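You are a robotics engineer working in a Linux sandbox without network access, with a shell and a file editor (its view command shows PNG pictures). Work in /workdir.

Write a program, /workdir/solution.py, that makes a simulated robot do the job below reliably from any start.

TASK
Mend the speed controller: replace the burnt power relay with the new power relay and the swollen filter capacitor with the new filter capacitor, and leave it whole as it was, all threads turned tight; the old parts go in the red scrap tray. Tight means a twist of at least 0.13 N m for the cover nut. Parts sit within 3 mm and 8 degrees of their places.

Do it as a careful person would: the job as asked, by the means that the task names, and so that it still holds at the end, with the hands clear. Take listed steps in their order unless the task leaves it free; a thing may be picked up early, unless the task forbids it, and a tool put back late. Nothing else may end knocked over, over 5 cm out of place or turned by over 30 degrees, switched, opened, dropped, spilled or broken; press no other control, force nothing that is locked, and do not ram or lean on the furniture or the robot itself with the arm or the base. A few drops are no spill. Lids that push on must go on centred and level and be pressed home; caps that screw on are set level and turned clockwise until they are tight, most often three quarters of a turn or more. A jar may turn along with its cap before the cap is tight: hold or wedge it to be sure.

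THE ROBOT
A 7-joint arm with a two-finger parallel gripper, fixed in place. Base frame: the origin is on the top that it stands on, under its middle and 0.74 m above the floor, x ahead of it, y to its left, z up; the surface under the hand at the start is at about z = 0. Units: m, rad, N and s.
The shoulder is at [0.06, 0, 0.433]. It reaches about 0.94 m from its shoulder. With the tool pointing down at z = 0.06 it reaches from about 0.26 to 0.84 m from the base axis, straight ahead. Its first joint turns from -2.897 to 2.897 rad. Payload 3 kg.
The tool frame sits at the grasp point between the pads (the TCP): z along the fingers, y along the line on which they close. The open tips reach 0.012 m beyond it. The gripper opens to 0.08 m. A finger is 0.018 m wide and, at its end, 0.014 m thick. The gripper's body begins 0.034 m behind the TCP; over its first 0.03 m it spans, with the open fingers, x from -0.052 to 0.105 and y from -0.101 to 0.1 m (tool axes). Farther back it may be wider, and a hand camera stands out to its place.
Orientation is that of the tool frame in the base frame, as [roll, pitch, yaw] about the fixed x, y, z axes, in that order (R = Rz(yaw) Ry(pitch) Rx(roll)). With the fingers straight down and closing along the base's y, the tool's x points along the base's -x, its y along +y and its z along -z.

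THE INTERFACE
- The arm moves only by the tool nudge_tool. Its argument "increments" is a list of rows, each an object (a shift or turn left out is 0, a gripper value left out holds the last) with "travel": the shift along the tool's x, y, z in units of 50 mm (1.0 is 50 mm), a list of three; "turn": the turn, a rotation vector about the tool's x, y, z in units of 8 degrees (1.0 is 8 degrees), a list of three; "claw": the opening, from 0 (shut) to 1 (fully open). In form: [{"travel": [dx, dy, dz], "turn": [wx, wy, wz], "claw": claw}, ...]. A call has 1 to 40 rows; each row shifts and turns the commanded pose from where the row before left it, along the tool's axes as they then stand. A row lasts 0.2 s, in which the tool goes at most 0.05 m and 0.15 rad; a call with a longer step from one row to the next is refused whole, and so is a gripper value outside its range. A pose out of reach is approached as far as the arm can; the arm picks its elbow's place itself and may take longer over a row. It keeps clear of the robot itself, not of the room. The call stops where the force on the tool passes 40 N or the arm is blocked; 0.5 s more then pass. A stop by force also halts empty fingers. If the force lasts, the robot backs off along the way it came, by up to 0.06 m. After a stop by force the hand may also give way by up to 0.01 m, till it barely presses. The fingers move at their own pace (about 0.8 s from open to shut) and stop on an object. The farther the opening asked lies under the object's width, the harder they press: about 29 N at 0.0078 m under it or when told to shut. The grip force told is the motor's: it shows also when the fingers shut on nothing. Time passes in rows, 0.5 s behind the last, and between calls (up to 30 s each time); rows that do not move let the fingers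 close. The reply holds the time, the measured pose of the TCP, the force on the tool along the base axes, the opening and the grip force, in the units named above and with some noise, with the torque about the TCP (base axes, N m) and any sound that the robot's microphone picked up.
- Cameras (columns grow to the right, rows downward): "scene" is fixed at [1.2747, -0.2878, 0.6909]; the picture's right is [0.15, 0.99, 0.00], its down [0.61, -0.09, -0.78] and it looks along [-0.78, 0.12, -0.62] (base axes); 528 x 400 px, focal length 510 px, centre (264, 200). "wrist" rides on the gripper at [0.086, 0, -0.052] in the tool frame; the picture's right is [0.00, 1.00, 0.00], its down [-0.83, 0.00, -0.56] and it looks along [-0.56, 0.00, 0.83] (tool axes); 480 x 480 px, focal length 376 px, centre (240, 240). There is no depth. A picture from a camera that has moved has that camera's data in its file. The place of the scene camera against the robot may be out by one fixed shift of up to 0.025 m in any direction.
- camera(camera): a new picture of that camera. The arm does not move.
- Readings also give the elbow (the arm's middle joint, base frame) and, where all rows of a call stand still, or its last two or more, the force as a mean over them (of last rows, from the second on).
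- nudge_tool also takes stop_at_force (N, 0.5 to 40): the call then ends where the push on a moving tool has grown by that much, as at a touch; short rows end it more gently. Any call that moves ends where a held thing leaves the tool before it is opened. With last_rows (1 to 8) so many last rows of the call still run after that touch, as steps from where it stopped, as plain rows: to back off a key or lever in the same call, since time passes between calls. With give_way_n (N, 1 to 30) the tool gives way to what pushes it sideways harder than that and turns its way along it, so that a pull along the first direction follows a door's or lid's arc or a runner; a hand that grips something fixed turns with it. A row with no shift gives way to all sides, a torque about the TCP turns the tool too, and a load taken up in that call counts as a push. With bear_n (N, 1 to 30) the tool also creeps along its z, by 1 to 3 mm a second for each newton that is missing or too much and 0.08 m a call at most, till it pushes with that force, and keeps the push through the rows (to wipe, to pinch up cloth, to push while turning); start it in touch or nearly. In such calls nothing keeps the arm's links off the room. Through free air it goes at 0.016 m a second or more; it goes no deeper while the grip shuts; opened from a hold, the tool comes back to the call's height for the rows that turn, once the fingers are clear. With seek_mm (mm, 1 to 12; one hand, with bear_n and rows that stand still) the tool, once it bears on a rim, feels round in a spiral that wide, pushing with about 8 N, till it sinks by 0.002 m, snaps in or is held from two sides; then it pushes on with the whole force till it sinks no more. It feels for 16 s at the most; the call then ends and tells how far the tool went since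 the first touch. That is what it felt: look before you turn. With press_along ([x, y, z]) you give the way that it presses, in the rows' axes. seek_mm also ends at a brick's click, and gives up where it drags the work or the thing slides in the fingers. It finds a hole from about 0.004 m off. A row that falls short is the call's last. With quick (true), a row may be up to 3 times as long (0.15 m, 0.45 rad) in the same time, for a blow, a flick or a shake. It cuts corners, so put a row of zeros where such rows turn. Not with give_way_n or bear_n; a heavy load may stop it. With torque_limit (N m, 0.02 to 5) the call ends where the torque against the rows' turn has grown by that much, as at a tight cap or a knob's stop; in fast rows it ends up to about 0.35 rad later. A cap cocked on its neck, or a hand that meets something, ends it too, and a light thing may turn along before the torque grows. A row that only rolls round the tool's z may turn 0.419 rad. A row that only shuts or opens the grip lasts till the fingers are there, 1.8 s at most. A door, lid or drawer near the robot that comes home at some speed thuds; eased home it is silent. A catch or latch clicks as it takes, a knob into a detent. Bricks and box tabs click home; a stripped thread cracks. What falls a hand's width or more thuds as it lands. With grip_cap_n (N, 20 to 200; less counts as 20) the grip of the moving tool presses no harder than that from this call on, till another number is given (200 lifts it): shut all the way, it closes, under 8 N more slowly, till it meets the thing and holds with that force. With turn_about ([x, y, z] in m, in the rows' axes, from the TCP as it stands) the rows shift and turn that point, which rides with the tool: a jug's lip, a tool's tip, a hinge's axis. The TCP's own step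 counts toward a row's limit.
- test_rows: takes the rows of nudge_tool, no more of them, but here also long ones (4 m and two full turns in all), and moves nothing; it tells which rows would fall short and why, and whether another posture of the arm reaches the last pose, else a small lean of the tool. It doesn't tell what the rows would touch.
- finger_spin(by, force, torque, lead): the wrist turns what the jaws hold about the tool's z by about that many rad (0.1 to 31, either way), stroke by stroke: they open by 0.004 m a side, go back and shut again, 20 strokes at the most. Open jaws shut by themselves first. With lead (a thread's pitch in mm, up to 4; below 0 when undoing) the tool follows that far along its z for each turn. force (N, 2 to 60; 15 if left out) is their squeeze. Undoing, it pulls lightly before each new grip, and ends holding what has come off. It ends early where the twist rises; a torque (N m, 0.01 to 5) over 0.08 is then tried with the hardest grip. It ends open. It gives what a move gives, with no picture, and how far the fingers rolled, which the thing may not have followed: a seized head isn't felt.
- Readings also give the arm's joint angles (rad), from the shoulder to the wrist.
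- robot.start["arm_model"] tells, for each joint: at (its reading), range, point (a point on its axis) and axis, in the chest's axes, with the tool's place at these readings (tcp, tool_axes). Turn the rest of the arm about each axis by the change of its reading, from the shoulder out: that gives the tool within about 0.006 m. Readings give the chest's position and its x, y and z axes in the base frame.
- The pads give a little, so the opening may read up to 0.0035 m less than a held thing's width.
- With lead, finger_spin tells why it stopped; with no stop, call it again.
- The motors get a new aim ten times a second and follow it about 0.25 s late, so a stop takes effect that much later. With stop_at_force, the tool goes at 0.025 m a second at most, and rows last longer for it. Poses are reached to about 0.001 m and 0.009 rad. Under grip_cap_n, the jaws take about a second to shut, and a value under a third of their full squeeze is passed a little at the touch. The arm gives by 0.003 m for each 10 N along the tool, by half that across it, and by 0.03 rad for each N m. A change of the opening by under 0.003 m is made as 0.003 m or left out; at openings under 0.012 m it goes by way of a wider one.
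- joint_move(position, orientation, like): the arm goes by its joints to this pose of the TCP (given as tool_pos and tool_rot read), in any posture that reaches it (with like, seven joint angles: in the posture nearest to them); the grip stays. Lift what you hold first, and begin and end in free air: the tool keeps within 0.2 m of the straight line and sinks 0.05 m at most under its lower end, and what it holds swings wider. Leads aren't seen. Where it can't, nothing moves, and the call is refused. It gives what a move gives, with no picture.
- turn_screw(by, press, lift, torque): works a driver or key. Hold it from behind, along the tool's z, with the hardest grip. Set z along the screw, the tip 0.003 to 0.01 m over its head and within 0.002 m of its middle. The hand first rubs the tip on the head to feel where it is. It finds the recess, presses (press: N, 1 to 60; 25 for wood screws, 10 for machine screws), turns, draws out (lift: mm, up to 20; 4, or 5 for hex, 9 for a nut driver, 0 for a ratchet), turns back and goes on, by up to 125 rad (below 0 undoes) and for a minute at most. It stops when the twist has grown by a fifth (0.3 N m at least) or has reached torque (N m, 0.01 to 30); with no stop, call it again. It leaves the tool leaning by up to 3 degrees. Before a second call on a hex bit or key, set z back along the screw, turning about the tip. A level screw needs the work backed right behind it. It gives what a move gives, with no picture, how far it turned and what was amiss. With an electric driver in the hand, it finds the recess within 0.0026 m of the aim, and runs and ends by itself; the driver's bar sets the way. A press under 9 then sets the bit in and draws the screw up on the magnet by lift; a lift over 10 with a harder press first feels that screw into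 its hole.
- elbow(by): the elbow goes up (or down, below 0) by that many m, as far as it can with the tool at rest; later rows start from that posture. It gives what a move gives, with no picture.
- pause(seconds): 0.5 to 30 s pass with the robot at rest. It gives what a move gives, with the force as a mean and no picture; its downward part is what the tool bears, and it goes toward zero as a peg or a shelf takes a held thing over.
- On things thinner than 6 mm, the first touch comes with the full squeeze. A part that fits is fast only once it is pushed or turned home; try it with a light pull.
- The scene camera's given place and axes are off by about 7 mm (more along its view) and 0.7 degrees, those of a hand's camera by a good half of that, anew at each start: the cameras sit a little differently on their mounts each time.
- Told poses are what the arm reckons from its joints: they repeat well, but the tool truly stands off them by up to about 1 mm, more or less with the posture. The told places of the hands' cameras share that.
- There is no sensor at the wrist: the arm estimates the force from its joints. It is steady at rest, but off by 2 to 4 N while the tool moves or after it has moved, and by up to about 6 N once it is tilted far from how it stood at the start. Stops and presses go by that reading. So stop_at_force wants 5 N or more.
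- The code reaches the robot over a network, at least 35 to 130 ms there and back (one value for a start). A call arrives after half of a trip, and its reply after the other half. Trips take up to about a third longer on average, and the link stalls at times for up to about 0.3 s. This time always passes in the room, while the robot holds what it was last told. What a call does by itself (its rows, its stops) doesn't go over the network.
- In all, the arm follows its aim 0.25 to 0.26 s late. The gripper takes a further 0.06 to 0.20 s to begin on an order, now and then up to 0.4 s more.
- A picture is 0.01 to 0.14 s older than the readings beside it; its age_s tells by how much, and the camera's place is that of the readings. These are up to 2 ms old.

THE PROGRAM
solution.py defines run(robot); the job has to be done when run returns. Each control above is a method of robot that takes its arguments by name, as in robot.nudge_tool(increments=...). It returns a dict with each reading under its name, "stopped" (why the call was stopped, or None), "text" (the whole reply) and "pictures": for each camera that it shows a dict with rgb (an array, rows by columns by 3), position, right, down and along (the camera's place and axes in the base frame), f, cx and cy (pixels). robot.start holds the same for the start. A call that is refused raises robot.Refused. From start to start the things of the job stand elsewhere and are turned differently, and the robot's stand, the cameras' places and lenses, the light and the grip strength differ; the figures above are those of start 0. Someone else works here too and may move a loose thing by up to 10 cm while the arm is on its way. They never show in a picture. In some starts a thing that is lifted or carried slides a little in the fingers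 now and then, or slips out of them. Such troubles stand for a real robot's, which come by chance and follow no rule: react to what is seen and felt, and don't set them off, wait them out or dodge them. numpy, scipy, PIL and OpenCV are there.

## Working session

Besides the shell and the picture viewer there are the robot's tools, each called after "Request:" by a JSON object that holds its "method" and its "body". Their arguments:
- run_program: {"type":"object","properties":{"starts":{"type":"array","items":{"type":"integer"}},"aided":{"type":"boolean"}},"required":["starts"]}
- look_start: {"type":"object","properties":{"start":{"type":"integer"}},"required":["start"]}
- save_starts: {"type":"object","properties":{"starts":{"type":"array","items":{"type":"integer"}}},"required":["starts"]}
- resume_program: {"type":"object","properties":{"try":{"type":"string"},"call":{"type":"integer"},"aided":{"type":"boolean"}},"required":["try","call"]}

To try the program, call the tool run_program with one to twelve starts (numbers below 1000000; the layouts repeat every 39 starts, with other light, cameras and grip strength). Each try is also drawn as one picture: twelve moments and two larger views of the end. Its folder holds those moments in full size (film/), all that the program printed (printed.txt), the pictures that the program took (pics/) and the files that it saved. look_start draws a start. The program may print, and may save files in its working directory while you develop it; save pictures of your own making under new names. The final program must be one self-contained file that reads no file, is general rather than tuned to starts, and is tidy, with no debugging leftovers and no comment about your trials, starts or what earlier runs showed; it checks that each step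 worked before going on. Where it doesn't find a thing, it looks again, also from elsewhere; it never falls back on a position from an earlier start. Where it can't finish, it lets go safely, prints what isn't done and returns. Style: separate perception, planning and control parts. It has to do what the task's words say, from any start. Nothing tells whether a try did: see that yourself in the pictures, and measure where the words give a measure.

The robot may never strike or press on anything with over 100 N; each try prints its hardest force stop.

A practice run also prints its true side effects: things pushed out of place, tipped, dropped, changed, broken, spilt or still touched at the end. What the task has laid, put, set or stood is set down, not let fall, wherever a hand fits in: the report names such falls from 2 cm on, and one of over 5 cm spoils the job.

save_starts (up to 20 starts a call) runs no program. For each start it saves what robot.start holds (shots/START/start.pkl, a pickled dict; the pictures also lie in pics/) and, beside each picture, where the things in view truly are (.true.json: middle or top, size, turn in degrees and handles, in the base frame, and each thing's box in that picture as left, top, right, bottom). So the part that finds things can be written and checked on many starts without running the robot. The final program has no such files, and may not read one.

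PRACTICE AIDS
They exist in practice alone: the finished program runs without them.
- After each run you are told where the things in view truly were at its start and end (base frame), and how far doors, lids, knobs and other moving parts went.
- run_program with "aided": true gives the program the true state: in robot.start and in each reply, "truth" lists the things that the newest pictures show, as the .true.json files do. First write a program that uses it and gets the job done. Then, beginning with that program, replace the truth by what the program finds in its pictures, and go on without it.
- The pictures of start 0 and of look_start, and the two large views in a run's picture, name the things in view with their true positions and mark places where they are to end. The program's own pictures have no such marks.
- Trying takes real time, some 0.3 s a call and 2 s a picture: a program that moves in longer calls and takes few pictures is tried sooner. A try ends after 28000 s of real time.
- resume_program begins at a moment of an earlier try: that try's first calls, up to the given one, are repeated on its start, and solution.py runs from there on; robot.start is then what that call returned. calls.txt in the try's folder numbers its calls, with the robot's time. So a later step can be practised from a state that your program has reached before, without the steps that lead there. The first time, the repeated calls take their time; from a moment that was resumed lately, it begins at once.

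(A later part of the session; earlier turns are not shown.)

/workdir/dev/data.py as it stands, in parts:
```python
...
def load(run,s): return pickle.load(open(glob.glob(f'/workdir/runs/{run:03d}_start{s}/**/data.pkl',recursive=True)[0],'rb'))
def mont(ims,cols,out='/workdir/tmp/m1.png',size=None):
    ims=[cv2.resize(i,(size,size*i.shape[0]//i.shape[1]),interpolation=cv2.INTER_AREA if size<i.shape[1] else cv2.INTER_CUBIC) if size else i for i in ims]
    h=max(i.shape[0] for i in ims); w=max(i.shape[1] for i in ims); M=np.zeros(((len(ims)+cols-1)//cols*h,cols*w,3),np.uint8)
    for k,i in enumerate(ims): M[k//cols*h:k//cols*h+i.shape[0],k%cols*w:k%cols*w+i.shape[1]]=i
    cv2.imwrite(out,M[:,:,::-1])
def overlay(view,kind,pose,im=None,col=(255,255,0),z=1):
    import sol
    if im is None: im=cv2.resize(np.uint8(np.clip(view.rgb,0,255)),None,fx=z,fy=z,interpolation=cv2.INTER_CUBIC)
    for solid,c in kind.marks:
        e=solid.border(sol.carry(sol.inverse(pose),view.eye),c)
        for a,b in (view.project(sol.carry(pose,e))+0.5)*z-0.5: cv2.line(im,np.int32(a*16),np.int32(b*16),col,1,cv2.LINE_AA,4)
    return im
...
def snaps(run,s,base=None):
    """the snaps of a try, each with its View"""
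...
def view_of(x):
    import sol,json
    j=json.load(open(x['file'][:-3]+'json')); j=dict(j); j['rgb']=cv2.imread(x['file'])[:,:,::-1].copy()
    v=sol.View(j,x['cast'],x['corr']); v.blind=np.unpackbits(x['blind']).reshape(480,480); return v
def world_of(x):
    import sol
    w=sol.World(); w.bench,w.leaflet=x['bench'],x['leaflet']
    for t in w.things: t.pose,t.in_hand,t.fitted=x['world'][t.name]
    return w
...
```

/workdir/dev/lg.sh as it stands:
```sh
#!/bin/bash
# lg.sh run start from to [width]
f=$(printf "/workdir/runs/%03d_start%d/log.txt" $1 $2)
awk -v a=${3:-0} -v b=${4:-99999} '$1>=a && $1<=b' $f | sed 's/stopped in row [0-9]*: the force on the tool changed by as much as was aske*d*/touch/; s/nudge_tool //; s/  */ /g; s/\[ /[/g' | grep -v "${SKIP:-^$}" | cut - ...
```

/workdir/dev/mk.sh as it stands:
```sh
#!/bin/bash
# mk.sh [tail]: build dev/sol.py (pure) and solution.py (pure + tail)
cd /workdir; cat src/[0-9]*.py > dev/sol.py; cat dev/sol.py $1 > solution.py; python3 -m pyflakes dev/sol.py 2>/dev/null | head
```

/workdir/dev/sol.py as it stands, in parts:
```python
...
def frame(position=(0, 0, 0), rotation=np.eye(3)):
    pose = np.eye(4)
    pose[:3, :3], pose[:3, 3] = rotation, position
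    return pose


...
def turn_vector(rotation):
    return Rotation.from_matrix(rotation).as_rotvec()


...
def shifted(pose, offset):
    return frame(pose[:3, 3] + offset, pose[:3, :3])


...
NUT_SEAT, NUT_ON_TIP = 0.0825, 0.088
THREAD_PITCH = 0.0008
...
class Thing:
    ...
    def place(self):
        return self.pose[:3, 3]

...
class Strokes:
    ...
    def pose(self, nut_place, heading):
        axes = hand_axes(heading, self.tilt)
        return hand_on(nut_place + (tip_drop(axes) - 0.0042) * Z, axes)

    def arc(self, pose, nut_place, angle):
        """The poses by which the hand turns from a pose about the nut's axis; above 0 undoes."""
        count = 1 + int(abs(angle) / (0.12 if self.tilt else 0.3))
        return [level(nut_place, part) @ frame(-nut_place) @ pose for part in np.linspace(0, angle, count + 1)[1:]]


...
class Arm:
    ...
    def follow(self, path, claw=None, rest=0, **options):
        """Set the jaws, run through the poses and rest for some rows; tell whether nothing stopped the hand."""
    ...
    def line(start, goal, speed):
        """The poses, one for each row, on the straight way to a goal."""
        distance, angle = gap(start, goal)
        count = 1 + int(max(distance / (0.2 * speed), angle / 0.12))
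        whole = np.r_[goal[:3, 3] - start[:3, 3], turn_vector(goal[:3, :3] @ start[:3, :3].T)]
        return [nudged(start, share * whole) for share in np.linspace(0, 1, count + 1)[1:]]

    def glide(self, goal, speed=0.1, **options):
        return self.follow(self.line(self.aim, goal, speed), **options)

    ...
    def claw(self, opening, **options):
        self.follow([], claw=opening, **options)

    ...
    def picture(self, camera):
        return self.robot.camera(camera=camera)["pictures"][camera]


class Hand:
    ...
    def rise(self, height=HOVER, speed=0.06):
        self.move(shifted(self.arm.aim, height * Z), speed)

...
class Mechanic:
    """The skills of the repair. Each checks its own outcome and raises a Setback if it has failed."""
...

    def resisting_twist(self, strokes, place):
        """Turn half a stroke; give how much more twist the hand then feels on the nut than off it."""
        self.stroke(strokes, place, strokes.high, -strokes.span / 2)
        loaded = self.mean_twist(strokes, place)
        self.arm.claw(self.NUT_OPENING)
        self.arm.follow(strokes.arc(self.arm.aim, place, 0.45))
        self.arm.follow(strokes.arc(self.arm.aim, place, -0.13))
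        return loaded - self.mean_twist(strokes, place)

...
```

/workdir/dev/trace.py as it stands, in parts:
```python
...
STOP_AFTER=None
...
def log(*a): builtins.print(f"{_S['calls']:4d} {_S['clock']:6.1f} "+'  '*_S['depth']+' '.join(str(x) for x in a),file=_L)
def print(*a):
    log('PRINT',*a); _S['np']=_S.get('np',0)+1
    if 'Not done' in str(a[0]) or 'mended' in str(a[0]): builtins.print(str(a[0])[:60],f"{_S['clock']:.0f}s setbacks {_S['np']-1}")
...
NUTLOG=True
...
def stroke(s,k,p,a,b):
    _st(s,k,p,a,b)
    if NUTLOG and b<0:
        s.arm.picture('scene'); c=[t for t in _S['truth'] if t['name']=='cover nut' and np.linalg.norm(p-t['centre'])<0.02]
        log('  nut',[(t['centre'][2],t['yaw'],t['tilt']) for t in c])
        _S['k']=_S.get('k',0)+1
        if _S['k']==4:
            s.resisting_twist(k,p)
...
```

```bash
cd /workdir/dev; for s in 13 14 16 17 18 19 22; do echo "== $s"; grep -E ' nut \[\(|resisting_twist|PRINT|  tighten' ../runs/022_start$s/log.txt | awk '{$1="";$2="";print}' | sed 's/ *nut \[(0.0/ /; s/, [0-9]*)\]//; s/, /:/; s/resisting_twist/ T/; s/PRINT tighten the/\n/; s/ *tighten \(.*\) nut$/\n[\1]/; s/\.0$//; s/nut \[\]/?/' | tr -d '\r' | awk '{printf "%s", ($0 ~ /^\[/ ? "\n" : "") $0}' | sed 's/  */ /g' | cut -c1-420 | head -6; echo; done
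```

```text
== 13

[first] 87:-96 86:58 86:-147 85:8 85:-95 T -0.055 85:41 84:-166 84:-13 83:140 83:-65 83:-78 83:-80 83:-82 T 0.121 83:-84 83:-85 T 0.239 83:-89 83:-90 T 0.234
[second] 87:-53 87:-145 87:125 87:35 87:-10 T -0.023 86:-115 86:155 86:65 86:-25 86:-115 85:155 85:65 85:-26 85:-116 85:154 84:63 84:-28 84:-119 84:149 84:57 83:-34 83:-126 83:143 83:89 83:88 83:87 83:87 T 0.166 83:83 83:83 T 0.308 PRINT The controller is mended.

== 14

[first] 87:177 86:-27 86:127 85:-82 85:174 T 0.031 85:-51 84:101 84:-106 83:46 83:-152 83:-169 83:-171 83:-172 T 0.173 83:-175 83:-175 T 0.098 83:-177 83:-177 T 0.116 83:-179 83:-180 T 0.139 83:179 83:179 T 0.123 83:177 83:177 T 0.108 first nut: the first nut does not come tight
[first] 83:175 83:175 83:174 83:174 83:173 T 0.160 83:172 83:170 83:170 83:169 83:169 83:169 first nut: the hand was stopped at the nut (stopped in row 8: the force on the tool passed its limit at 40 N (the readings are from after the stop); the commanded pose is now the measured one)
[first] 83:168 83:168 83:167 83:167 83:167 T 0.193 83:165 83:165 83:165 83:164 83:164 83:164 83:163 83:163 T 0.199 83:162 83:162 T 0.126 83:160 83:160 T 0.164 83:159 83:159 T 0.160
[second] 87:-177 86:-25 86:127 85:-81 85:175 T 0.009 85:-50 84:103 84:-103 83:51 83:-148 83:-166 83:-169 83:-170 T 0.185 83:-173 83:-173 T 0.184 PRINT The controller is mended.

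== 16
 PRINT put the cover back: the cover does not go down
[first] 87:18 86:173 86:-32 85:123 85:19 T -0.001 85:154 84:-53 84:100 83:-107 83:53 83:39 83:38 83:37 T 0.124 83:35 83:35 T 0.079 83:33 83:33 T 0.018 83:32 83:32 T 0.092 83:31 83:30 T 0.103 83:30 83:30 T 0.060 first nut: the first nut does not come tight
[first] 83:29 83:29 83:28 83:28 83:28 T 0.063 83:27 83:26 83:26 83:26 83:26 83:25 83:25 83:25 T 0.134 83:24 83:24 T 0.031 83:23 83:22 T -0.004 83:22 83:21 T 0.152 83:20 83:20 T 0.106 83:19 83:19 T 0.125 first nut: the first nut does not come tight
[first] 83:18 83:18 83:18 83:17 83:17 T 0.162 83:16 83:16 83:16 83:16 83:15 83:15 83:15 83:15 T 0.197 83:14 83:14 T 0.096 83:13 83:13 T 0.150 83:13 83:12 T 0.148
[second] 87:-87 86:64 86:-146 85:5 85:-100 T 0.015 85:32 84:-176 84:-23 83:130 83:-57 83:-63 83:-68 83:-69 T -0.008 83:-71 83:-71 T 0.068 83:-72 83:-73 T 0.083 83:-74 83:-75 T 0.159 83:-76 83:-77 T 0.137 83:-78 83:-79 T 0.084 second nut: the second nut does not come tight
[second] 83:-80 83:-80 83:-81 83:-81 83:-82 T 0.096 83:-83 83:-83 83:-84 83:-84 83:-84 83:-84 83:-85 83:-85 T 0.090 83:-86 83:-86 T 0.088 83:-87 83:-87 T 0.031 83:-87 83:-88 T 0.037 83:-88 83:-88 T 0.064 83:-89 83:-89 T 0.134 second nut: the second nut does not come tight

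== 17

[first] 87:-162 86:-8 86:147 85:-59 85:-163 T -0.051 85:-29 84:124 84:-83 83:70 83:-133 83:-148 83:-150 83:-150 T 0.088 83:-153 83:-153 T -0.044 83:-155 83:-156 T -0.016 83:-158 83:-158 T 0.159 83:-160 83:-160 T 0.169
[second] 87:60 86:-148 86:5 85:158 85:56 T -0.037 85:-169 84:-16 84:138 83:-67 83:88 83:73 83:71 83:71 T 0.263 83:67 83:66 T 0.186 PRINT The controller is mended.

== 18

[first] 87:5 86:156 86:-52 85:101 85:-3 T -0.016 85:131 84:-76 84:77 83:-129 83:35 83:23 83:21 83:21 T 0.105 83:18 83:18 T 0.365 83:16 83:15 T 0.112 83:13 83:13 T 0.186 83:11 83:11 T 0.198
[second] 87:-47 87:-126 87:154 87:72 87:32 T -0.003 87:-65 86:-145 86:134 86:54 86:-27 86:-108 85:173 85:93 85:12 85:-68 85:-148 85:131 84:50 84:-30 84:-111 84:168 84:89 84:7 83:-74 83:-153 83:126 83:85 83:81 83:80 83:80 T 0.149 83:78 83:77 T 0.129 83:75 83:74 T 0.310 83:72 83:72 T 0.216 PRINT The controller is mended.

== 19

[first] 87:-86 86:67 86:-141 85:13 85:-90 T 0.083 85:45 84:-161 84:-7 83:147 83:-56 83:-71 83:-75 83:-76 T 0.180 83:-79 83:-79 T 0.238
[second] 87:-172 86:-20 86:132 85:-75 85:-178 T 0.023 85:-43 84:110 84:-96 83:57 83:-143 83:-155 83:-157 83:-158 T 0.111 83:-161 83:-161 T 0.200 83:-164 83:-164 T 0.313 PRINT The controller is mended.

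== 22

[first] 87:88 86:-118 86:38 86:-168 85:88 T 0.088 85:-138 84:15 84:169 83:-38 83:117 83:99 83:97 83:96 T 0.318 83:93 83:93 T 0.224
[second] 87:86 86:-119 86:35 86:-172 85:84 T -0.001 85:-142 84:11 84:164 83:-42 83:111 83:66 83:65 83:64 T 0.139 83:62 83:61 T 0.062 83:59 83:59 T 0.104 83:57 83:56 T 0.160 83:54 83:54 T 0.174 PRINT The controller is mended.
```

```bash
cd /workdir/dev; ls ../runs/022_start16/state*; grep -n STEP ../runs/022_start16/log.txt | tail -4; ./lg.sh 22 14 955 972 150 | head -20; python - <<'E'
from data import *
S=snaps(22,16); print([t for t in S[-1]['truth'] if t['name']=='cover nut'][:1])
E
grep -l finger_spin *.py ../runs/*/calls.txt 2>/dev/null | head; ls /workdir/dev /workdir/*.md 2>/dev/null | tr '\n' ' '
```

```text
../runs/022_start16/state0.pkl
../runs/022_start16/state153.pkl
../runs/022_start16/state1553.pkl
../runs/022_start16/state183.pkl
../runs/022_start16/state215.pkl
../runs/022_start16/state26.pkl
../runs/022_start16/state344.pkl
../runs/022_start16/state376.pkl
../runs/022_start16/state3855.pkl
../runs/022_start16/state450.pkl
../runs/022_start16/state565.pkl
../runs/022_start16/state91.pkl
195: 450  694.6 STEP put the cover back
235: 565  863.5 STEP tighten the first nut
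451:1553 1977.9 STEP tighten the second nut
945:3855 4541.3 STEP check the bench
 955 1331.0 stroke -3.6 off[0.6 -0.3 0.6] F[1.2 -0.4 1.9] T0.2 o0.0212
 956 1331.0 nut [(0.083, 170.0, 0)]
 959 1339.5 stroke -3.6 off[0.4 -0.2 0.1] F[-0.2 -0.3 -0.8] T0.25 o0.0212
 960 1339.5 nut [(0.083, 169.0, 0)]
 963 1347.8 stroke -3.6 off[0.9 -0.5 0.5] F[-1.4 -1.5 -0.5] T0.27 o0.0212
 964 1347.8 nut [(0.083, 169.0, 0)]
 967 1356.8 stroke -3.6 off[0.2 -0.2 0.4] F[0.7 1.1 -1.6] T0.22 o0.0212
 968 1356.8 nut [(0.083, 169.0, 0)]
 971 1363.9 ! stopped in row 8: the force on the tool passed its limit at 40 N (the F [-1.1, -0.3, -0.1] z 0.0901 o 0.0212
 971 1363.9 PRINT tighten the first nut: the hand was stopped at the nut (stopped in row 8: the force on the tool passed its limit at 40 N (the readin
 971 1363.9 let_go
[{'name': 'cover nut', 'centre': [0.416, 0.608, 0.083], 'size': [0.022, 0.022, 0.013], 'yaw': -105.0, 'tilt': 0, 'foot_top_z': [0.076, 0.089]}]
../runs/006_start27/calls.txt
../runs/007_start27/calls.txt
../runs/008_start27/calls.txt
../runs/010_start27/calls.txt
../runs/011_start27/calls.txt
../runs/012_start27/calls.txt
../runs/013_start27/calls.txt
../runs/014_start27/calls.txt
../runs/015_start27/calls.txt
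../runs/016_start27/calls.txt
/workdir/dev: __pycache__ collect.py data.py ed.py hand.py lg.sh lib.py list.py mk.sh mont.py overview.py plansim.py reach.py rect.py sb.sh slides.py sol.py t1.py t10.py t11.py t12.py t13.py t2.py t3.py t4.py t5.py t6.py t7.py t8.py t9.py trace.py 
```

```bash
cd /workdir/runs; for r in 010 012 014 016; do echo "== $r"; grep -ihE 'rolled|spin|twist|slip' ${r}_start27/printed.txt | cut -c1-260 | head -5; done
```

```text
== 010
== 012
== 014
{'stopped': 'the jaws are shut, and hold nothing', 'clock': 542.7, 'tool_pos': [0.5454, 0.0856, 0.1066], 'wrist_force': [0.7, -0.2, -2.0], 'mean force': [0.64, -0.24, -2.09], 'ft_torque': [0.04, 0.0, -0.02], 'opening': 0.0, 'stops so far': '6, the hardest at 4
== 016
{'stopped': None, 'clock': 653.1, 'tool_pos': [0.5465, 0.0856, 0.0922], 'wrist_force': [0.6, 1.0, 0.1], 'mean force': [0.56, 1.05, 0.1], 'ft_torque': [-0.19, -0.08, 0.08], 'opening': 0.0331, 'stops so far': '2, the hardest at 40 N', 'fingers rolled': 19.548, '
{'stopped': 'the twist at the wrist rose to the torque asked for', 'clock': 729.7, 'tool_pos': [0.5467, 0.085, 0.0903], 'wrist_force': [0.5, 0.2, -0.4], 'mean force': [0.73, 0.03, -0.46], 'ft_torque': [-0.04, -0.01, 0.06], 'opening': 0.0338, 'stops so far': '2
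{'stopped': 'the twist at the wrist rose to the torque asked for', 'clock': 741.5, 'tool_pos': [0.5466, 0.0849, 0.0902], 'wrist_force': [0.7, -0.1, -0.2], 'mean force': [0.65, -0.11, -0.15], 'ft_torque': [-0.05, -0.03, -0.16], 'opening': 0.0331, 'stops so far'
{'stopped': None, 'clock': 759.2, 'tool_pos': [0.546, 0.085, 0.0899], 'wrist_force': [1.4, -0.6, -1.0], 'mean force': [1.32, -0.49, -0.96], 'ft_torque': [0.1, 0.15, -0.08], 'opening': 0.0331, 'stops so far': '2, the hardest at 40 N', 'fingers rolled': 3.002, '
```

```bash
cd /workdir/dev; cat > exp1.py <<'E'

RESUME=('022_start16',565); STOP_AFTER='tighten the first nut'; NUTLOG=False
def ny(s,p):
    s.arm.picture('scene'); c=[t for t in _S['truth'] if t['name']=='cover nut' and np.linalg.norm(p-t['centre'])<0.02]; return c[0]['yaw'] if c else None
def tighten(s,nut,k):
    a=s.arm; s.NUT_SQUEEZE=20
    for i in range(9):
        s.stroke(k,nut.place,k.high,-k.span); nut.pose=shifted(nut.pose,-min(THREAD_PITCH*k.span/6.283,max(0,nut.place[2]-NUT_SEAT))*Z)
    p=nut.place
    def probe(cap,n,step,grip=True):
        s.NUT_SQUEEZE=cap; s.stroke(k,p,k.high,-0.01)
        if not grip: a.claw(0.033)
        log('PROBE',cap,step,'grip' if grip else 'open','f',_S['last']['finger_force'],'nut',ny(s,p))
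        for j in range(n//6):
            T=[];E=[]
            for i in range(6):
                a.follow(k.arc(a.aim,p,-step)); T.append(a.twist); E.append(turn_vector(a.pose[:3,:3]@a.aim[:3,:3].T)[2]*1000)
            log('  T',' '.join(f'{t:.2f}' for t in T),f'mean {np.mean(T):.3f} lag {np.mean(E):.1f}','nut',ny(s,p) if grip else '','F',a.force,'z',round(a.pose[2,3],4))
    def rest(n):
        T=[]
        for i in range(n): a.rest(); T.append(a.twist)
        log('  REST',' '.join(f'{t:.2f}' for t in T))
    probe(20,24,0.14,False); rest(10)
    probe(20,24,0.14); rest(10)
    probe(20,24,0.14); rest(10)
    probe(28,24,0.14); rest(10)
    probe(200,24,0.14); rest(10)
    probe(200,24,0.02); rest(10)
    probe(28,24,0.02); rest(10)
    probe(28,24,0.02,False); rest(10)
    for cap in (20,28):
        a.claw(0.033); base=k.pose(p,k.high-1.5); a.follow(k.arc(a.aim,p,-0.5)); a.glide(shifted(base,0.005*Z)); a.claw(0.0,grip_cap_n=cap,rest=3); z0=a.pose[2,3]; log('AXIAL',cap,_S['last']['finger_force'],a.force)
        for i in range(16):
            a.glide(shifted(a.aim,-0.001*Z),rest=3); log('  ',i+1,round((z0-a.pose[2,3])*1000,1),a.force)
            if z0-a.pose[2,3]>0.0055 or a.stopped: break
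        a.glide(frame(a.pose[:3,3],a.aim[:3,:3]))
    a.claw(0.033); s.hand.rise()
Mechanic.tighten=tighten
E
cat trace.py exp1.py > ../tmp/tail.py; ./mk.sh tmp/tail.py
```

```text
(no output)
```

Request:
{"method": "resume_program", "body": {"try": "022_start16", "call": 565, "aided": true}}

```text
start 16: the program ran to its end; ended at 1306 s after 441 calls; force stops 0; side effects: none; picture: runs/023_start16/film.png
truly, at the start (base frame, m): vented cover middle [0.371, 0.562, 0.055], turned -135.0 degrees; cover nut middle [0.417, 0.607, 0.083], turned -135.0 degrees; cover nut middle [0.326, 0.517, 0.083], turned -135.0 degrees; new power relay middle [0.243, 0.497, 0.018], turned -177.0 degrees; new filter capacitor middle [0.159, 0.497, 0.019], turned -47.0 degrees; red scrap tray top [0.262, 0.403, 0.012], turned 45.0 degrees; scrap tray middle [0.262, 0.403, 0.019], turned -135.0 degrees
truly, at the end (base frame, m): vented cover middle [0.372, 0.564, 0.055], turned -135.0 degrees; cover nut middle [0.264, 0.696, 0.007], turned 166.0 degrees; cover nut middle [0.327, 0.518, 0.083], turned 19.0 degrees; burnt power relay middle [0.284, 0.425, 0.026], turned -120.0 degrees; speed controller base middle [0.372, 0.564, 0.045], turned -135.0 degrees; repair jig middle [0.365, 0.57, 0.006], turned -135.0 degrees; scrap tray middle [0.262, 0.404, 0.019], turned -135.0 degrees; speed controller leaflet middle [0.52, 0.378, 0.133], turned -137.0 degrees
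```

```bash
cd /workdir/dev; sed -n '/PROBE/,$p' ../runs/023_start16/log.txt | grep -v stroke | awk '{$1="";$2="";print}' | sed 's/  */ /g; s/0\.\([0-9]\)/.\1/g' | cut -c1-130
```

```text
 PROBE 20 .14 open f .0 nut 165.0
 T .11 .02 .06 -.01 .10 .14 mean .070 lag -8.4 nut F [0. 1.3 .1] z .0916
 T .06 .03 -.04 .03 .06 .02 mean .027 lag -9.6 nut F [-1.9 .3 -.8] z .0918
 T -.01 .06 .04 .06 .04 .03 mean .037 lag -7.9 nut F [ .4 .5 -.3] z .0915
 T -.04 .13 .03 .05 .05 .10 mean .053 lag -9.2 nut F [ 2.2 .8 -1.2] z .0915
 REST .10 .09 .11 .10 .10 .10 .10 .10 .10 .11
 PROBE 20 .14 grip f 17.6 nut 165.0
 T -.04 -.04 .01 .00 .07 -.01 mean -.002 lag -6.0 nut 117.0 F [-.5 1.5 -.9] z .0918
 T .00 .02 .08 .06 -.10 .15 mean .035 lag -4.8 nut 69.0 F [-1.6 1.2 0. ] z .0917
 T .16 .00 .06 .23 .29 .17 mean .152 lag -2.9 nut 45.0 F [-.8 .1 -.9] z .0917
 T .07 .04 .25 .14 .12 .04 mean .110 lag -3.2 nut 45.0 F [-1.1 -.8 1.8] z .0919
 REST .07 .05 .02 .13 .07 .07 .05 .04 -.01 .07
 PROBE 20 .14 grip f 18.0 nut 45.0
 T .04 .29 .20 .17 .10 .33 mean .188 lag -3.8 nut 44.0 F [ 1.3 -.3 -1.5] z .0913
 T .34 .11 .02 .16 .25 .14 mean .170 lag -2.1 nut 43.0 F [-2.2 .8 -.6] z .0913
 T .14 .30 .18 .12 .10 .15 mean .165 lag -2.3 nut 42.0 F [-.4 -.2 .2] z .0913
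 T .08 .16 .17 .23 .13 -.08 mean .115 lag -2.7 nut 42.0 F [ .3 0. -1.3] z .0915
 REST -.07 -.10 -.10 -.11 -.07 -.06 -.08 -.10 -.07 -.09
 PROBE 28 .14 grip f 23.6 nut 42.0
 T .16 -.01 .22 .15 .09 .08 mean .115 lag -3.8 nut 41.0 F [-3.3 -3. 1.7] z .0917
 T .02 .09 -.06 .11 .21 .18 mean .092 lag -1.8 nut 4.0 F [ .2 3.1 -.3] z .0917
 T .15 .16 .15 .20 -.08 .15 mean .122 lag -2.6 nut 4.0 F [-.9 1.5 .3] z .0918
 T .13 -.05 -.08 .17 .12 .05 mean .057 lag -2.7 nut 39.0 F [-2.8 1. -1.5] z .0918
 REST -.01 .04 .03 .04 .09 -.04 -.03 .00 -.04 -.02
 PROBE 200 .14 grip f 38.2 nut 39.0
 T .26 .05 .27 .37 .35 .15 mean .242 lag .4 nut 27.0 F [-2.5 .7 -3.1] z .0917
 T .13 .34 .42 .20 .01 .16 mean .210 lag -1.3 nut 26.0 F [-.1 1.1 -1.5] z .0918
 T .32 .13 -.01 .42 .18 -.08 mean .160 lag -.3 nut 25.0 F [-2.2 .2 -2.2] z .0918
 T .07 .48 .17 .15 .22 .37 mean .243 lag -.1 nut 24.0 F [.2 .4 1.2] z .0919
 REST .23 .29 .25 .17 .18 .22 .18 .17 .18 .17
 PROBE 200 .02 grip f 37.8 nut 23.0
 T .10 .08 .07 .06 .11 .20 mean .103 lag -2.4 nut 23.0 F [-5. 1.2 .6] z .0918
 T .21 .30 .23 .33 .36 .33 mean .293 lag 3.7 nut 22.0 F [-1.7 2.2 0. ] z .0917
 T .21 .25 .18 .19 .26 .18 mean .212 lag 2.6 nut 21.0 F [-3.1 1.8 0. ] z .0917
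 T .24 .22 .15 .20 .13 .01 mean .158 lag -.8 nut 2.0 F [-2. 1.3 .2] z .0916
 REST .05 .00 -.03 -.08 -.03 -.11 -.08 -.06 -.04 -.10
 PROBE 28 .02 grip f 23.4 nut 2.0
 T .19 .20 .16 .07 .11 .03 mean .127 lag -2.8 nut 2.0 F [-2.4 0. .1] z .0915
 T .08 .01 .08 .17 .29 .30 mean .155 lag -1.4 nut 2.0 F [-1.1 0. .8] z .0915
 T .31 .24 .18 .18 .17 .22 mean .217 lag -.3 nut 19.0 F [-.5 .6 -.7] z .0915
 T .26 .23 .20 .19 .21 .26 mean .225 lag -2.6 nut 19.0 F [-.7 0. 1.1] z .0915
 REST .18 .15 .07 .11 .15 .10 .11 .07 .13 .10
 PROBE 28 .02 open f .0 nut 19.0
 T .07 .08 .05 .02 -.02 .01 mean .035 lag -4.9 nut F [ .5 -.5 -1.5] z .0911
 T .08 .02 .05 .05 .02 .00 mean .037 lag -4.4 nut F [-.9 -1.3 -1.8] z .0919
 T .07 .07 -.01 .02 .04 .08 mean .045 lag -6.3 nut F [-.9 -.3 -2.2] z .0915
 T .01 .01 .08 .09 .09 .13 mean .068 lag -5.1 nut F [-.3 -.1 -2.7] z .0911
 REST .13 .13 .12 .12 .12 .11 .12 .12 .13 .12
 AXIAL 20 18.3 [-.2 .1 -1.9]
 1 .0 [-.5 -.7 .5]
 2 .0 [-1. -1.7 3. ]
 3 .1 [-1.6 -2.6 5.3]
 4 .2 [-2. -3.4 7.4]
 5 .5 [-1.6 -1.4 8.3]
 6 1.5 [-1.5 -1.7 9.7]
 7 1.5 [-2. -2.9 11.7]
 8 1.6 [-2.6 -4. 14.2]
 9 1.6 [-3.1 -5.1 16.6]
 10 1.7 [-3.5 -6.1 19. ]
 11 1.7 [-4.1 -7.2 21.5]
 12 1.7 [-4.6 -8.2 23.8]
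 13 1.8 [-5.1 -9.2 26.2]
 14 1.8 [ -5.6 -1.3 28.6]
 15 1.8 [ -6. -11.2 3.8]
 16 1.8 [ -5.7 -1.1 31.9]
 AXIAL 28 22.7 [-.9 .5 -2.4]
 1 .0 [-1.1 -.6 -0. ]
 2 .0 [-1.6 -1.5 2.5]
 3 .1 [-2.1 -2.6 4.9]
 4 .1 [-2.6 -3.5 7.2]
 5 .2 [-3.1 -4.5 9.4]
 6 1.1 [-3.1 -4.3 1.4]
 7 1.1 [-3.5 -5.6 11.9]
 8 1.2 [-4. -6.6 14.3]
 9 1.2 [-4.7 -7.7 16.8]
 10 1.3 [-4.2 -5.9 18. ]
 11 1.3 [-4.8 -7. 2.5]
 12 1.3 [-5.4 -8.1 22.9]
 13 1.4 [-5.9 -9. 25.3]
 14 1.4 [ -6.5 -1.1 27.7]
 15 1.4 [ -7. -11.1 30. ]
 16 1.2 [ -7.7 -12.1 32.4]
```

```bash
cd /workdir/dev; grep -h 'STEP tighten the first' ../runs/022_start13/log.txt ../runs/022_start19/log.txt; cat > exp1.py <<'E'

RESUME=('022_start13',RC); STOP_AFTER='tighten the first nut'; NUTLOG=False
def ny(s,p):
    s.arm.picture('scene'); c=[t for t in _S['truth'] if t['name']=='cover nut' and np.linalg.norm(p-t['centre'])<0.02]; return c[0]['yaw'] if c else None
def tighten(s,nut,k):
    a=s.arm; s.NUT_SQUEEZE=28; D=[]
    def probe(n,step,grip=True):
        s.stroke(k,p,k.high,-0.1)
        if not grip: a.claw(0.033)
        T=[]; f=_S['last']['finger_force']
        for j in range(n):
            a.follow(k.arc(a.aim,p,-step)); T.append((a.twist,turn_vector(a.pose[:3,:3]@a.aim[:3,:3].T)[2],a.opening))
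        D.append((f,T)); log('PROBE',f,ny(s,p)); pickle.dump(D,open('probe.pkl','wb'))
    for i in range(int(40/k.span)):
        s.stroke(k,nut.place,k.high,-k.span); nut.pose=shifted(nut.pose,-min(THREAD_PITCH*k.span/6.283,max(0,nut.place[2]-NUT_SEAT))*Z); p=nut.place
        if i==3: probe(50,0.02)
    log('YAW',ny(s,p)); probe(50,0.02); probe(50,0.02,False); s.NUT_SQUEEZE=200
    for i in range(14):
        s.stroke(k,p,k.high,-k.span); log('YAW',ny(s,p))
        if i in (1,3): probe(50,0.02)
    a.claw(0.033); s.hand.rise()
Mechanic.tighten=tighten
E
c=$(grep -h 'STEP tighten the first' ../runs/022_start13/log.txt | awk '{print $1}'); (cat trace.py; sed "s/RC/$c/" exp1.py) > ../tmp/tail.py; ./mk.sh tmp/tail.py
```

```text
 503  837.5 STEP tighten the first nut
 534  818.1 STEP tighten the first nut
```

Request:
{"method": "resume_program", "body": {"try": "022_start13", "call": 503, "aided": true}}

```text
start 13: the program ran to its end; ended at 1328 s after 400 calls; force stops 0; side effects: none; picture: runs/024_start13/film.png
truly, at the start (base frame, m): vented cover middle [0.81, 0.135, 0.055], turned 180.0 degrees; cover nut middle [0.874, 0.135, 0.083], turned -180.0 degrees; cover nut middle [0.746, 0.135, 0.083], turned -180.0 degrees; new power relay middle [0.654, 0.188, 0.018], turned 175.0 degrees; new filter capacitor middle [0.605, 0.211, 0.023], turned 180.0 degrees; red scrap tray top [0.62, 0.1, 0.012], turned 0.0 degrees; scrap tray middle [0.62, 0.1, 0.019], turned 180.0 degrees
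truly, at the end (base frame, m): vented cover middle [0.811, 0.135, 0.055], turned 180.0 degrees; cover nut middle [0.55, 0.304, 0.007], turned -77.0 degrees; cover nut middle [0.746, 0.135, 0.083], turned -137.0 degrees; burnt power relay middle [0.651, 0.1, 0.026], turned 0.0 degrees; swollen filter capacitor middle [0.593, 0.1, 0.029], turned -60.0 degrees; red scrap tray top [0.62, 0.1, 0.012], turned 0.0 degrees; speed controller base middle [0.81, 0.135, 0.045], turned 180.0 degrees; repair jig middle [0.81, 0.145, 0.006], turned 180.0 degrees; scrap tray middle [0.62, 0.1, 0.019], turned 180.0 degrees; speed controller leaflet middle [0.799, -0.147, 0.133], turned 174.0 degrees; yellow bench cloth middle [0.445, -0.138, 0.024], its own corners [[0.473, -0.202, 0.002], [0.385, -0.207, 0.021], [0.371, -0.079, 0.014], [0.556, -0.203, 0.001]], 17% lying open
```

```bash
cd /workdir/dev; (cat trace.py; sed "s/RC/534/; s/022_start13/022_start19/; s/range(14)/range(6)/" exp1.py) > ../tmp/tail.py; ./mk.sh tmp/tail.py
```

```text
(no output)
```

Request:
{"method": "resume_program", "body": {"try": "022_start19", "call": 534, "aided": true}}

```text
start 19: the program ran to its end; ended at 1246 s after 371 calls; force stops 0; side effects: none; picture: runs/025_start19/film.png
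truly, at the start (base frame, m): vented cover middle [0.583, 0.35, 0.055], turned -135.0 degrees; cover nut middle [0.629, 0.395, 0.083], turned -135.0 degrees; cover nut middle [0.538, 0.305, 0.083], turned -135.0 degrees; new power relay middle [0.68, 0.46, 0.018], turned 156.0 degrees; new filter capacitor middle [0.264, 0.288, 0.011], turned -170.0 degrees; red scrap tray top [0.474, 0.191, 0.012], turned 45.0 degrees; scrap tray middle [0.474, 0.191, 0.019], turned -135.0 degrees; speed controller base middle [0.583, 0.35, 0.045], turned -135.0 degrees; repair jig middle [0.576, 0.357, 0.006], turned -135.0 degrees; speed controller leaflet middle [0.798, 0.15, 0.133], turned -148.0 degrees
truly, at the end (base frame, m): vented cover middle [0.584, 0.351, 0.055], turned -135.0 degrees; cover nut middle [0.538, 0.306, 0.083], turned -88.0 degrees; burnt power relay middle [0.494, 0.213, 0.026], turned -120.0 degrees; swollen filter capacitor middle [0.451, 0.17, 0.029], turned 180.0 degrees; red scrap tray top [0.474, 0.192, 0.012], turned 45.0 degrees; speed controller base middle [0.584, 0.351, 0.045], turned -135.0 degrees; repair jig middle [0.577, 0.358, 0.006], turned -135.0 degrees; scrap tray middle [0.474, 0.192, 0.019], turned -135.0 degrees; speed controller leaflet middle [0.798, 0.15, 0.133], turned -148.0 degrees; yellow bench cloth middle [0.518, -0.101, 0.024], its own corners [[0.584, -0.127, 0.002], [0.525, -0.193, 0.021], [0.424, -0.112, 0.014], [0.643, -0.069, 0.001]], 17% lying open
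```

```bash
cd /workdir/dev; for r in 024_start13 025_start19; do grep -E 'YAW|PROBE|!' ../runs/$r/log.txt | tail -24 | awk '{$1="";$2="";printf "%s",$0}' | sed 's/  */ /g' | cut -c1-500; echo; done; cat > t14.py <<'E'
import pickle,numpy as np,cv2
im=np.full((2*260,5*300,3),255,np.uint8)
for r,d in enumerate(('024_start13','025_start19')):
    for c,(f,T) in enumerate(pickle.load(open(f'/workdir/runs/{d}/probe.pkl','rb'))):
        T=np.array(T); y=lambda v:int(r*260+200-v*380)
        for v in (0,0.13,0.3): cv2.line(im,(c*300,y(v)),(c*300+290,y(v)),(200,200,200))
        for col,val in (((0,0,255),T[:,0]),((255,0,0),T[:,1]/0.03+0.15),((0,160,0),(T[:,2]-0.0212)*200*(f>5))):
            cv2.polylines(im,[np.int32([(c*300+i*5.8,y(v)) for i,v in enumerate(val)])],False,col,1,cv2.LINE_AA)
        cv2.putText(im,f'{f} N',(c*300+5,r*260+15),0,0.5,(0,0,0))
cv2.imwrite('/workdir/tmp/m1.png',im)
E
python t14.py
```

```text
 ! nudge_tool stopped in row 6: the force on the tool changed by as much as was aske F [-0.2, -1.1, -0.9] z 0.0957 o 0.0206 PROBE 23.1 -72.0 YAW -95.0 PROBE 24.0 -101.0 PROBE 0.0 -101.0 YAW -114.0 YAW -115.0 PROBE 45.1 -123.0 YAW -123.0 YAW -124.0 PROBE 44.8 -130.0 YAW -131.0 YAW -132.0 YAW -133.0 YAW -133.0 YAW -134.0 YAW -135.0 YAW -135.0 YAW -136.0 YAW -136.0 YAW -137.0

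 ! nudge_tool stopped in row 6: the force on the tool changed by as much as was aske F [-0.6, -0.3, 0.0] z 0.0953 o 0.0208 PROBE 23.6 -49.0 YAW -72.0 PROBE 23.9 -77.0 PROBE 0.0 -77.0 YAW -78.0 YAW -79.0 PROBE 23.9 -83.0 YAW -83.0 YAW -84.0 PROBE 24.3 -87.0 YAW -88.0 YAW -88.0
```

View /workdir/tmp/m1.png

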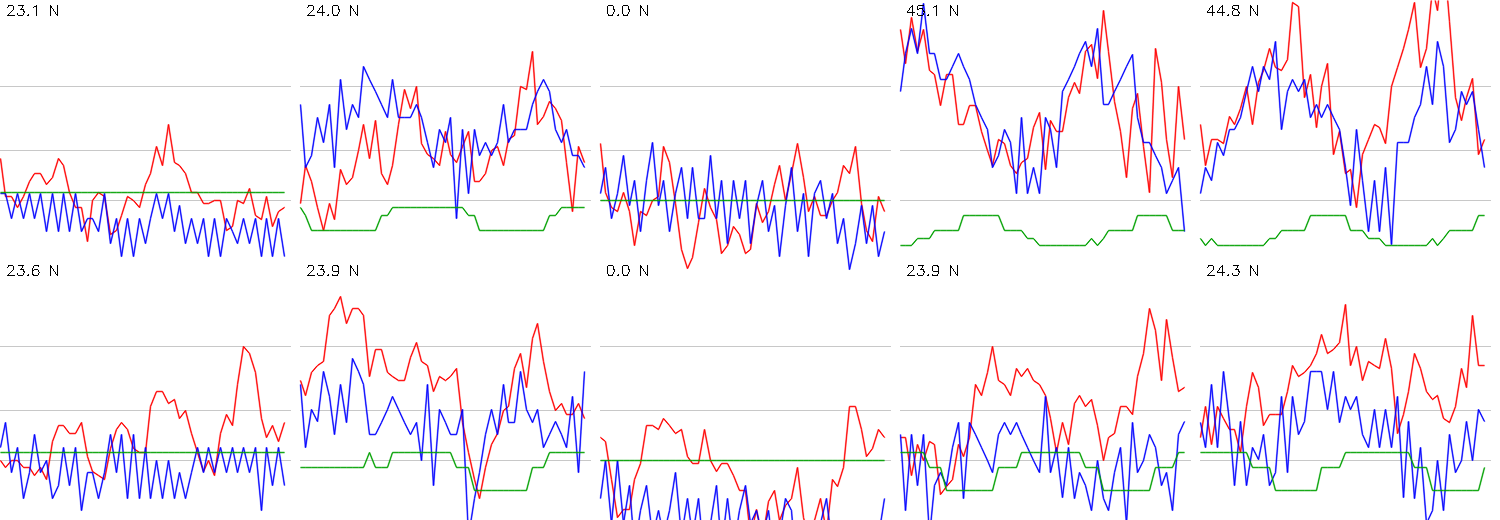

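```bash
cd /workdir/dev; cat > t13.py <<'E'
from data import *
from sol import *
np.set_printoptions(precision=1,suppress=True)
ims=[]
S=snaps(22,15)
for i,x in enumerate(S):
    if 180<=x['call']<=219:
        v=view_of(x); w=world_of(S[i+1]); t=w.cover
        im=overlay(v,t.kind,t.pose) if t.pose is not None else np.uint8(np.clip(v.rgb,0,255))
        cv2.putText(im,str(x['call']),(2,20),0,0.7,(255,255,0),2); ims.append(cv2.resize(im,(380,380)))
mont(ims[:12],4)
print([t for t in S[len(S)-1]['truth'] if 'cover' in t['name']][:1])
E
python t13.py; grep -h 'measure_fixture' ../runs/022_start*/log.txt | grep -E ' 8[0-9]\.[0-9]?\]' | head -0; for s in 12 13 14 15 16 17 18 19 20 21 22 23; do grep -A3 unscrew ../runs/022_start$s/log.txt | grep measure_fixture | sed 's/.*moved//; s/  */ /g' | tr '\n' ' '; done
```

```text
[{'name': 'vented cover', 'centre': [0.608, 0.08, 0.065], 'size': [0.16, 0.104, 0.07], 'yaw': -157.0, 'tilt': 31, 'foot_top_z': [0.008, 0.122]}]
 [ 0.3 -0.1 0.6] m1.0  [-0.7 -0. 0.4] m0.99  [0. 0.2 0.1] m1.0  [ 0.1 -0. 0.4] m0.95  [-0.2 0.1 0.3] m1.0  [ 0.1 -0.8 0.2] m1.0  [ 0.2 -0.1 -0.1] m0.99  [ 0.5 0.1 -0.1] m0.99  [-0.1 0.1 -0.2] m1.0  [-0.3 0.3 -0.2] m1.0  [ 0.1 -0.2 -0. ] m1.0  [0.1 0.1 0.1] m1.0  [-0.2 -0.3 0.2] m1.0  [ 0.1 -0.4 -0. ] m0.98  [ 0.2 0.1 -0.1] m1.0  [-0.1 0.6 0. ] m0.98  [-0.1 -0.2 0.3] m1.0  [-0.3 -0.7 -0.1] m1.0  [ 0.3 -0.1 0. ] m1.0  [0.3 0.3 0.2] m0.99  [ 0.3 -0.2 0.1] m0.99  [-0. 0.2 0. ] m1.0  [-0.1 -0.5 0.3] m1.0  [ 0.5 -0.2 0.2] m1.0 
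```

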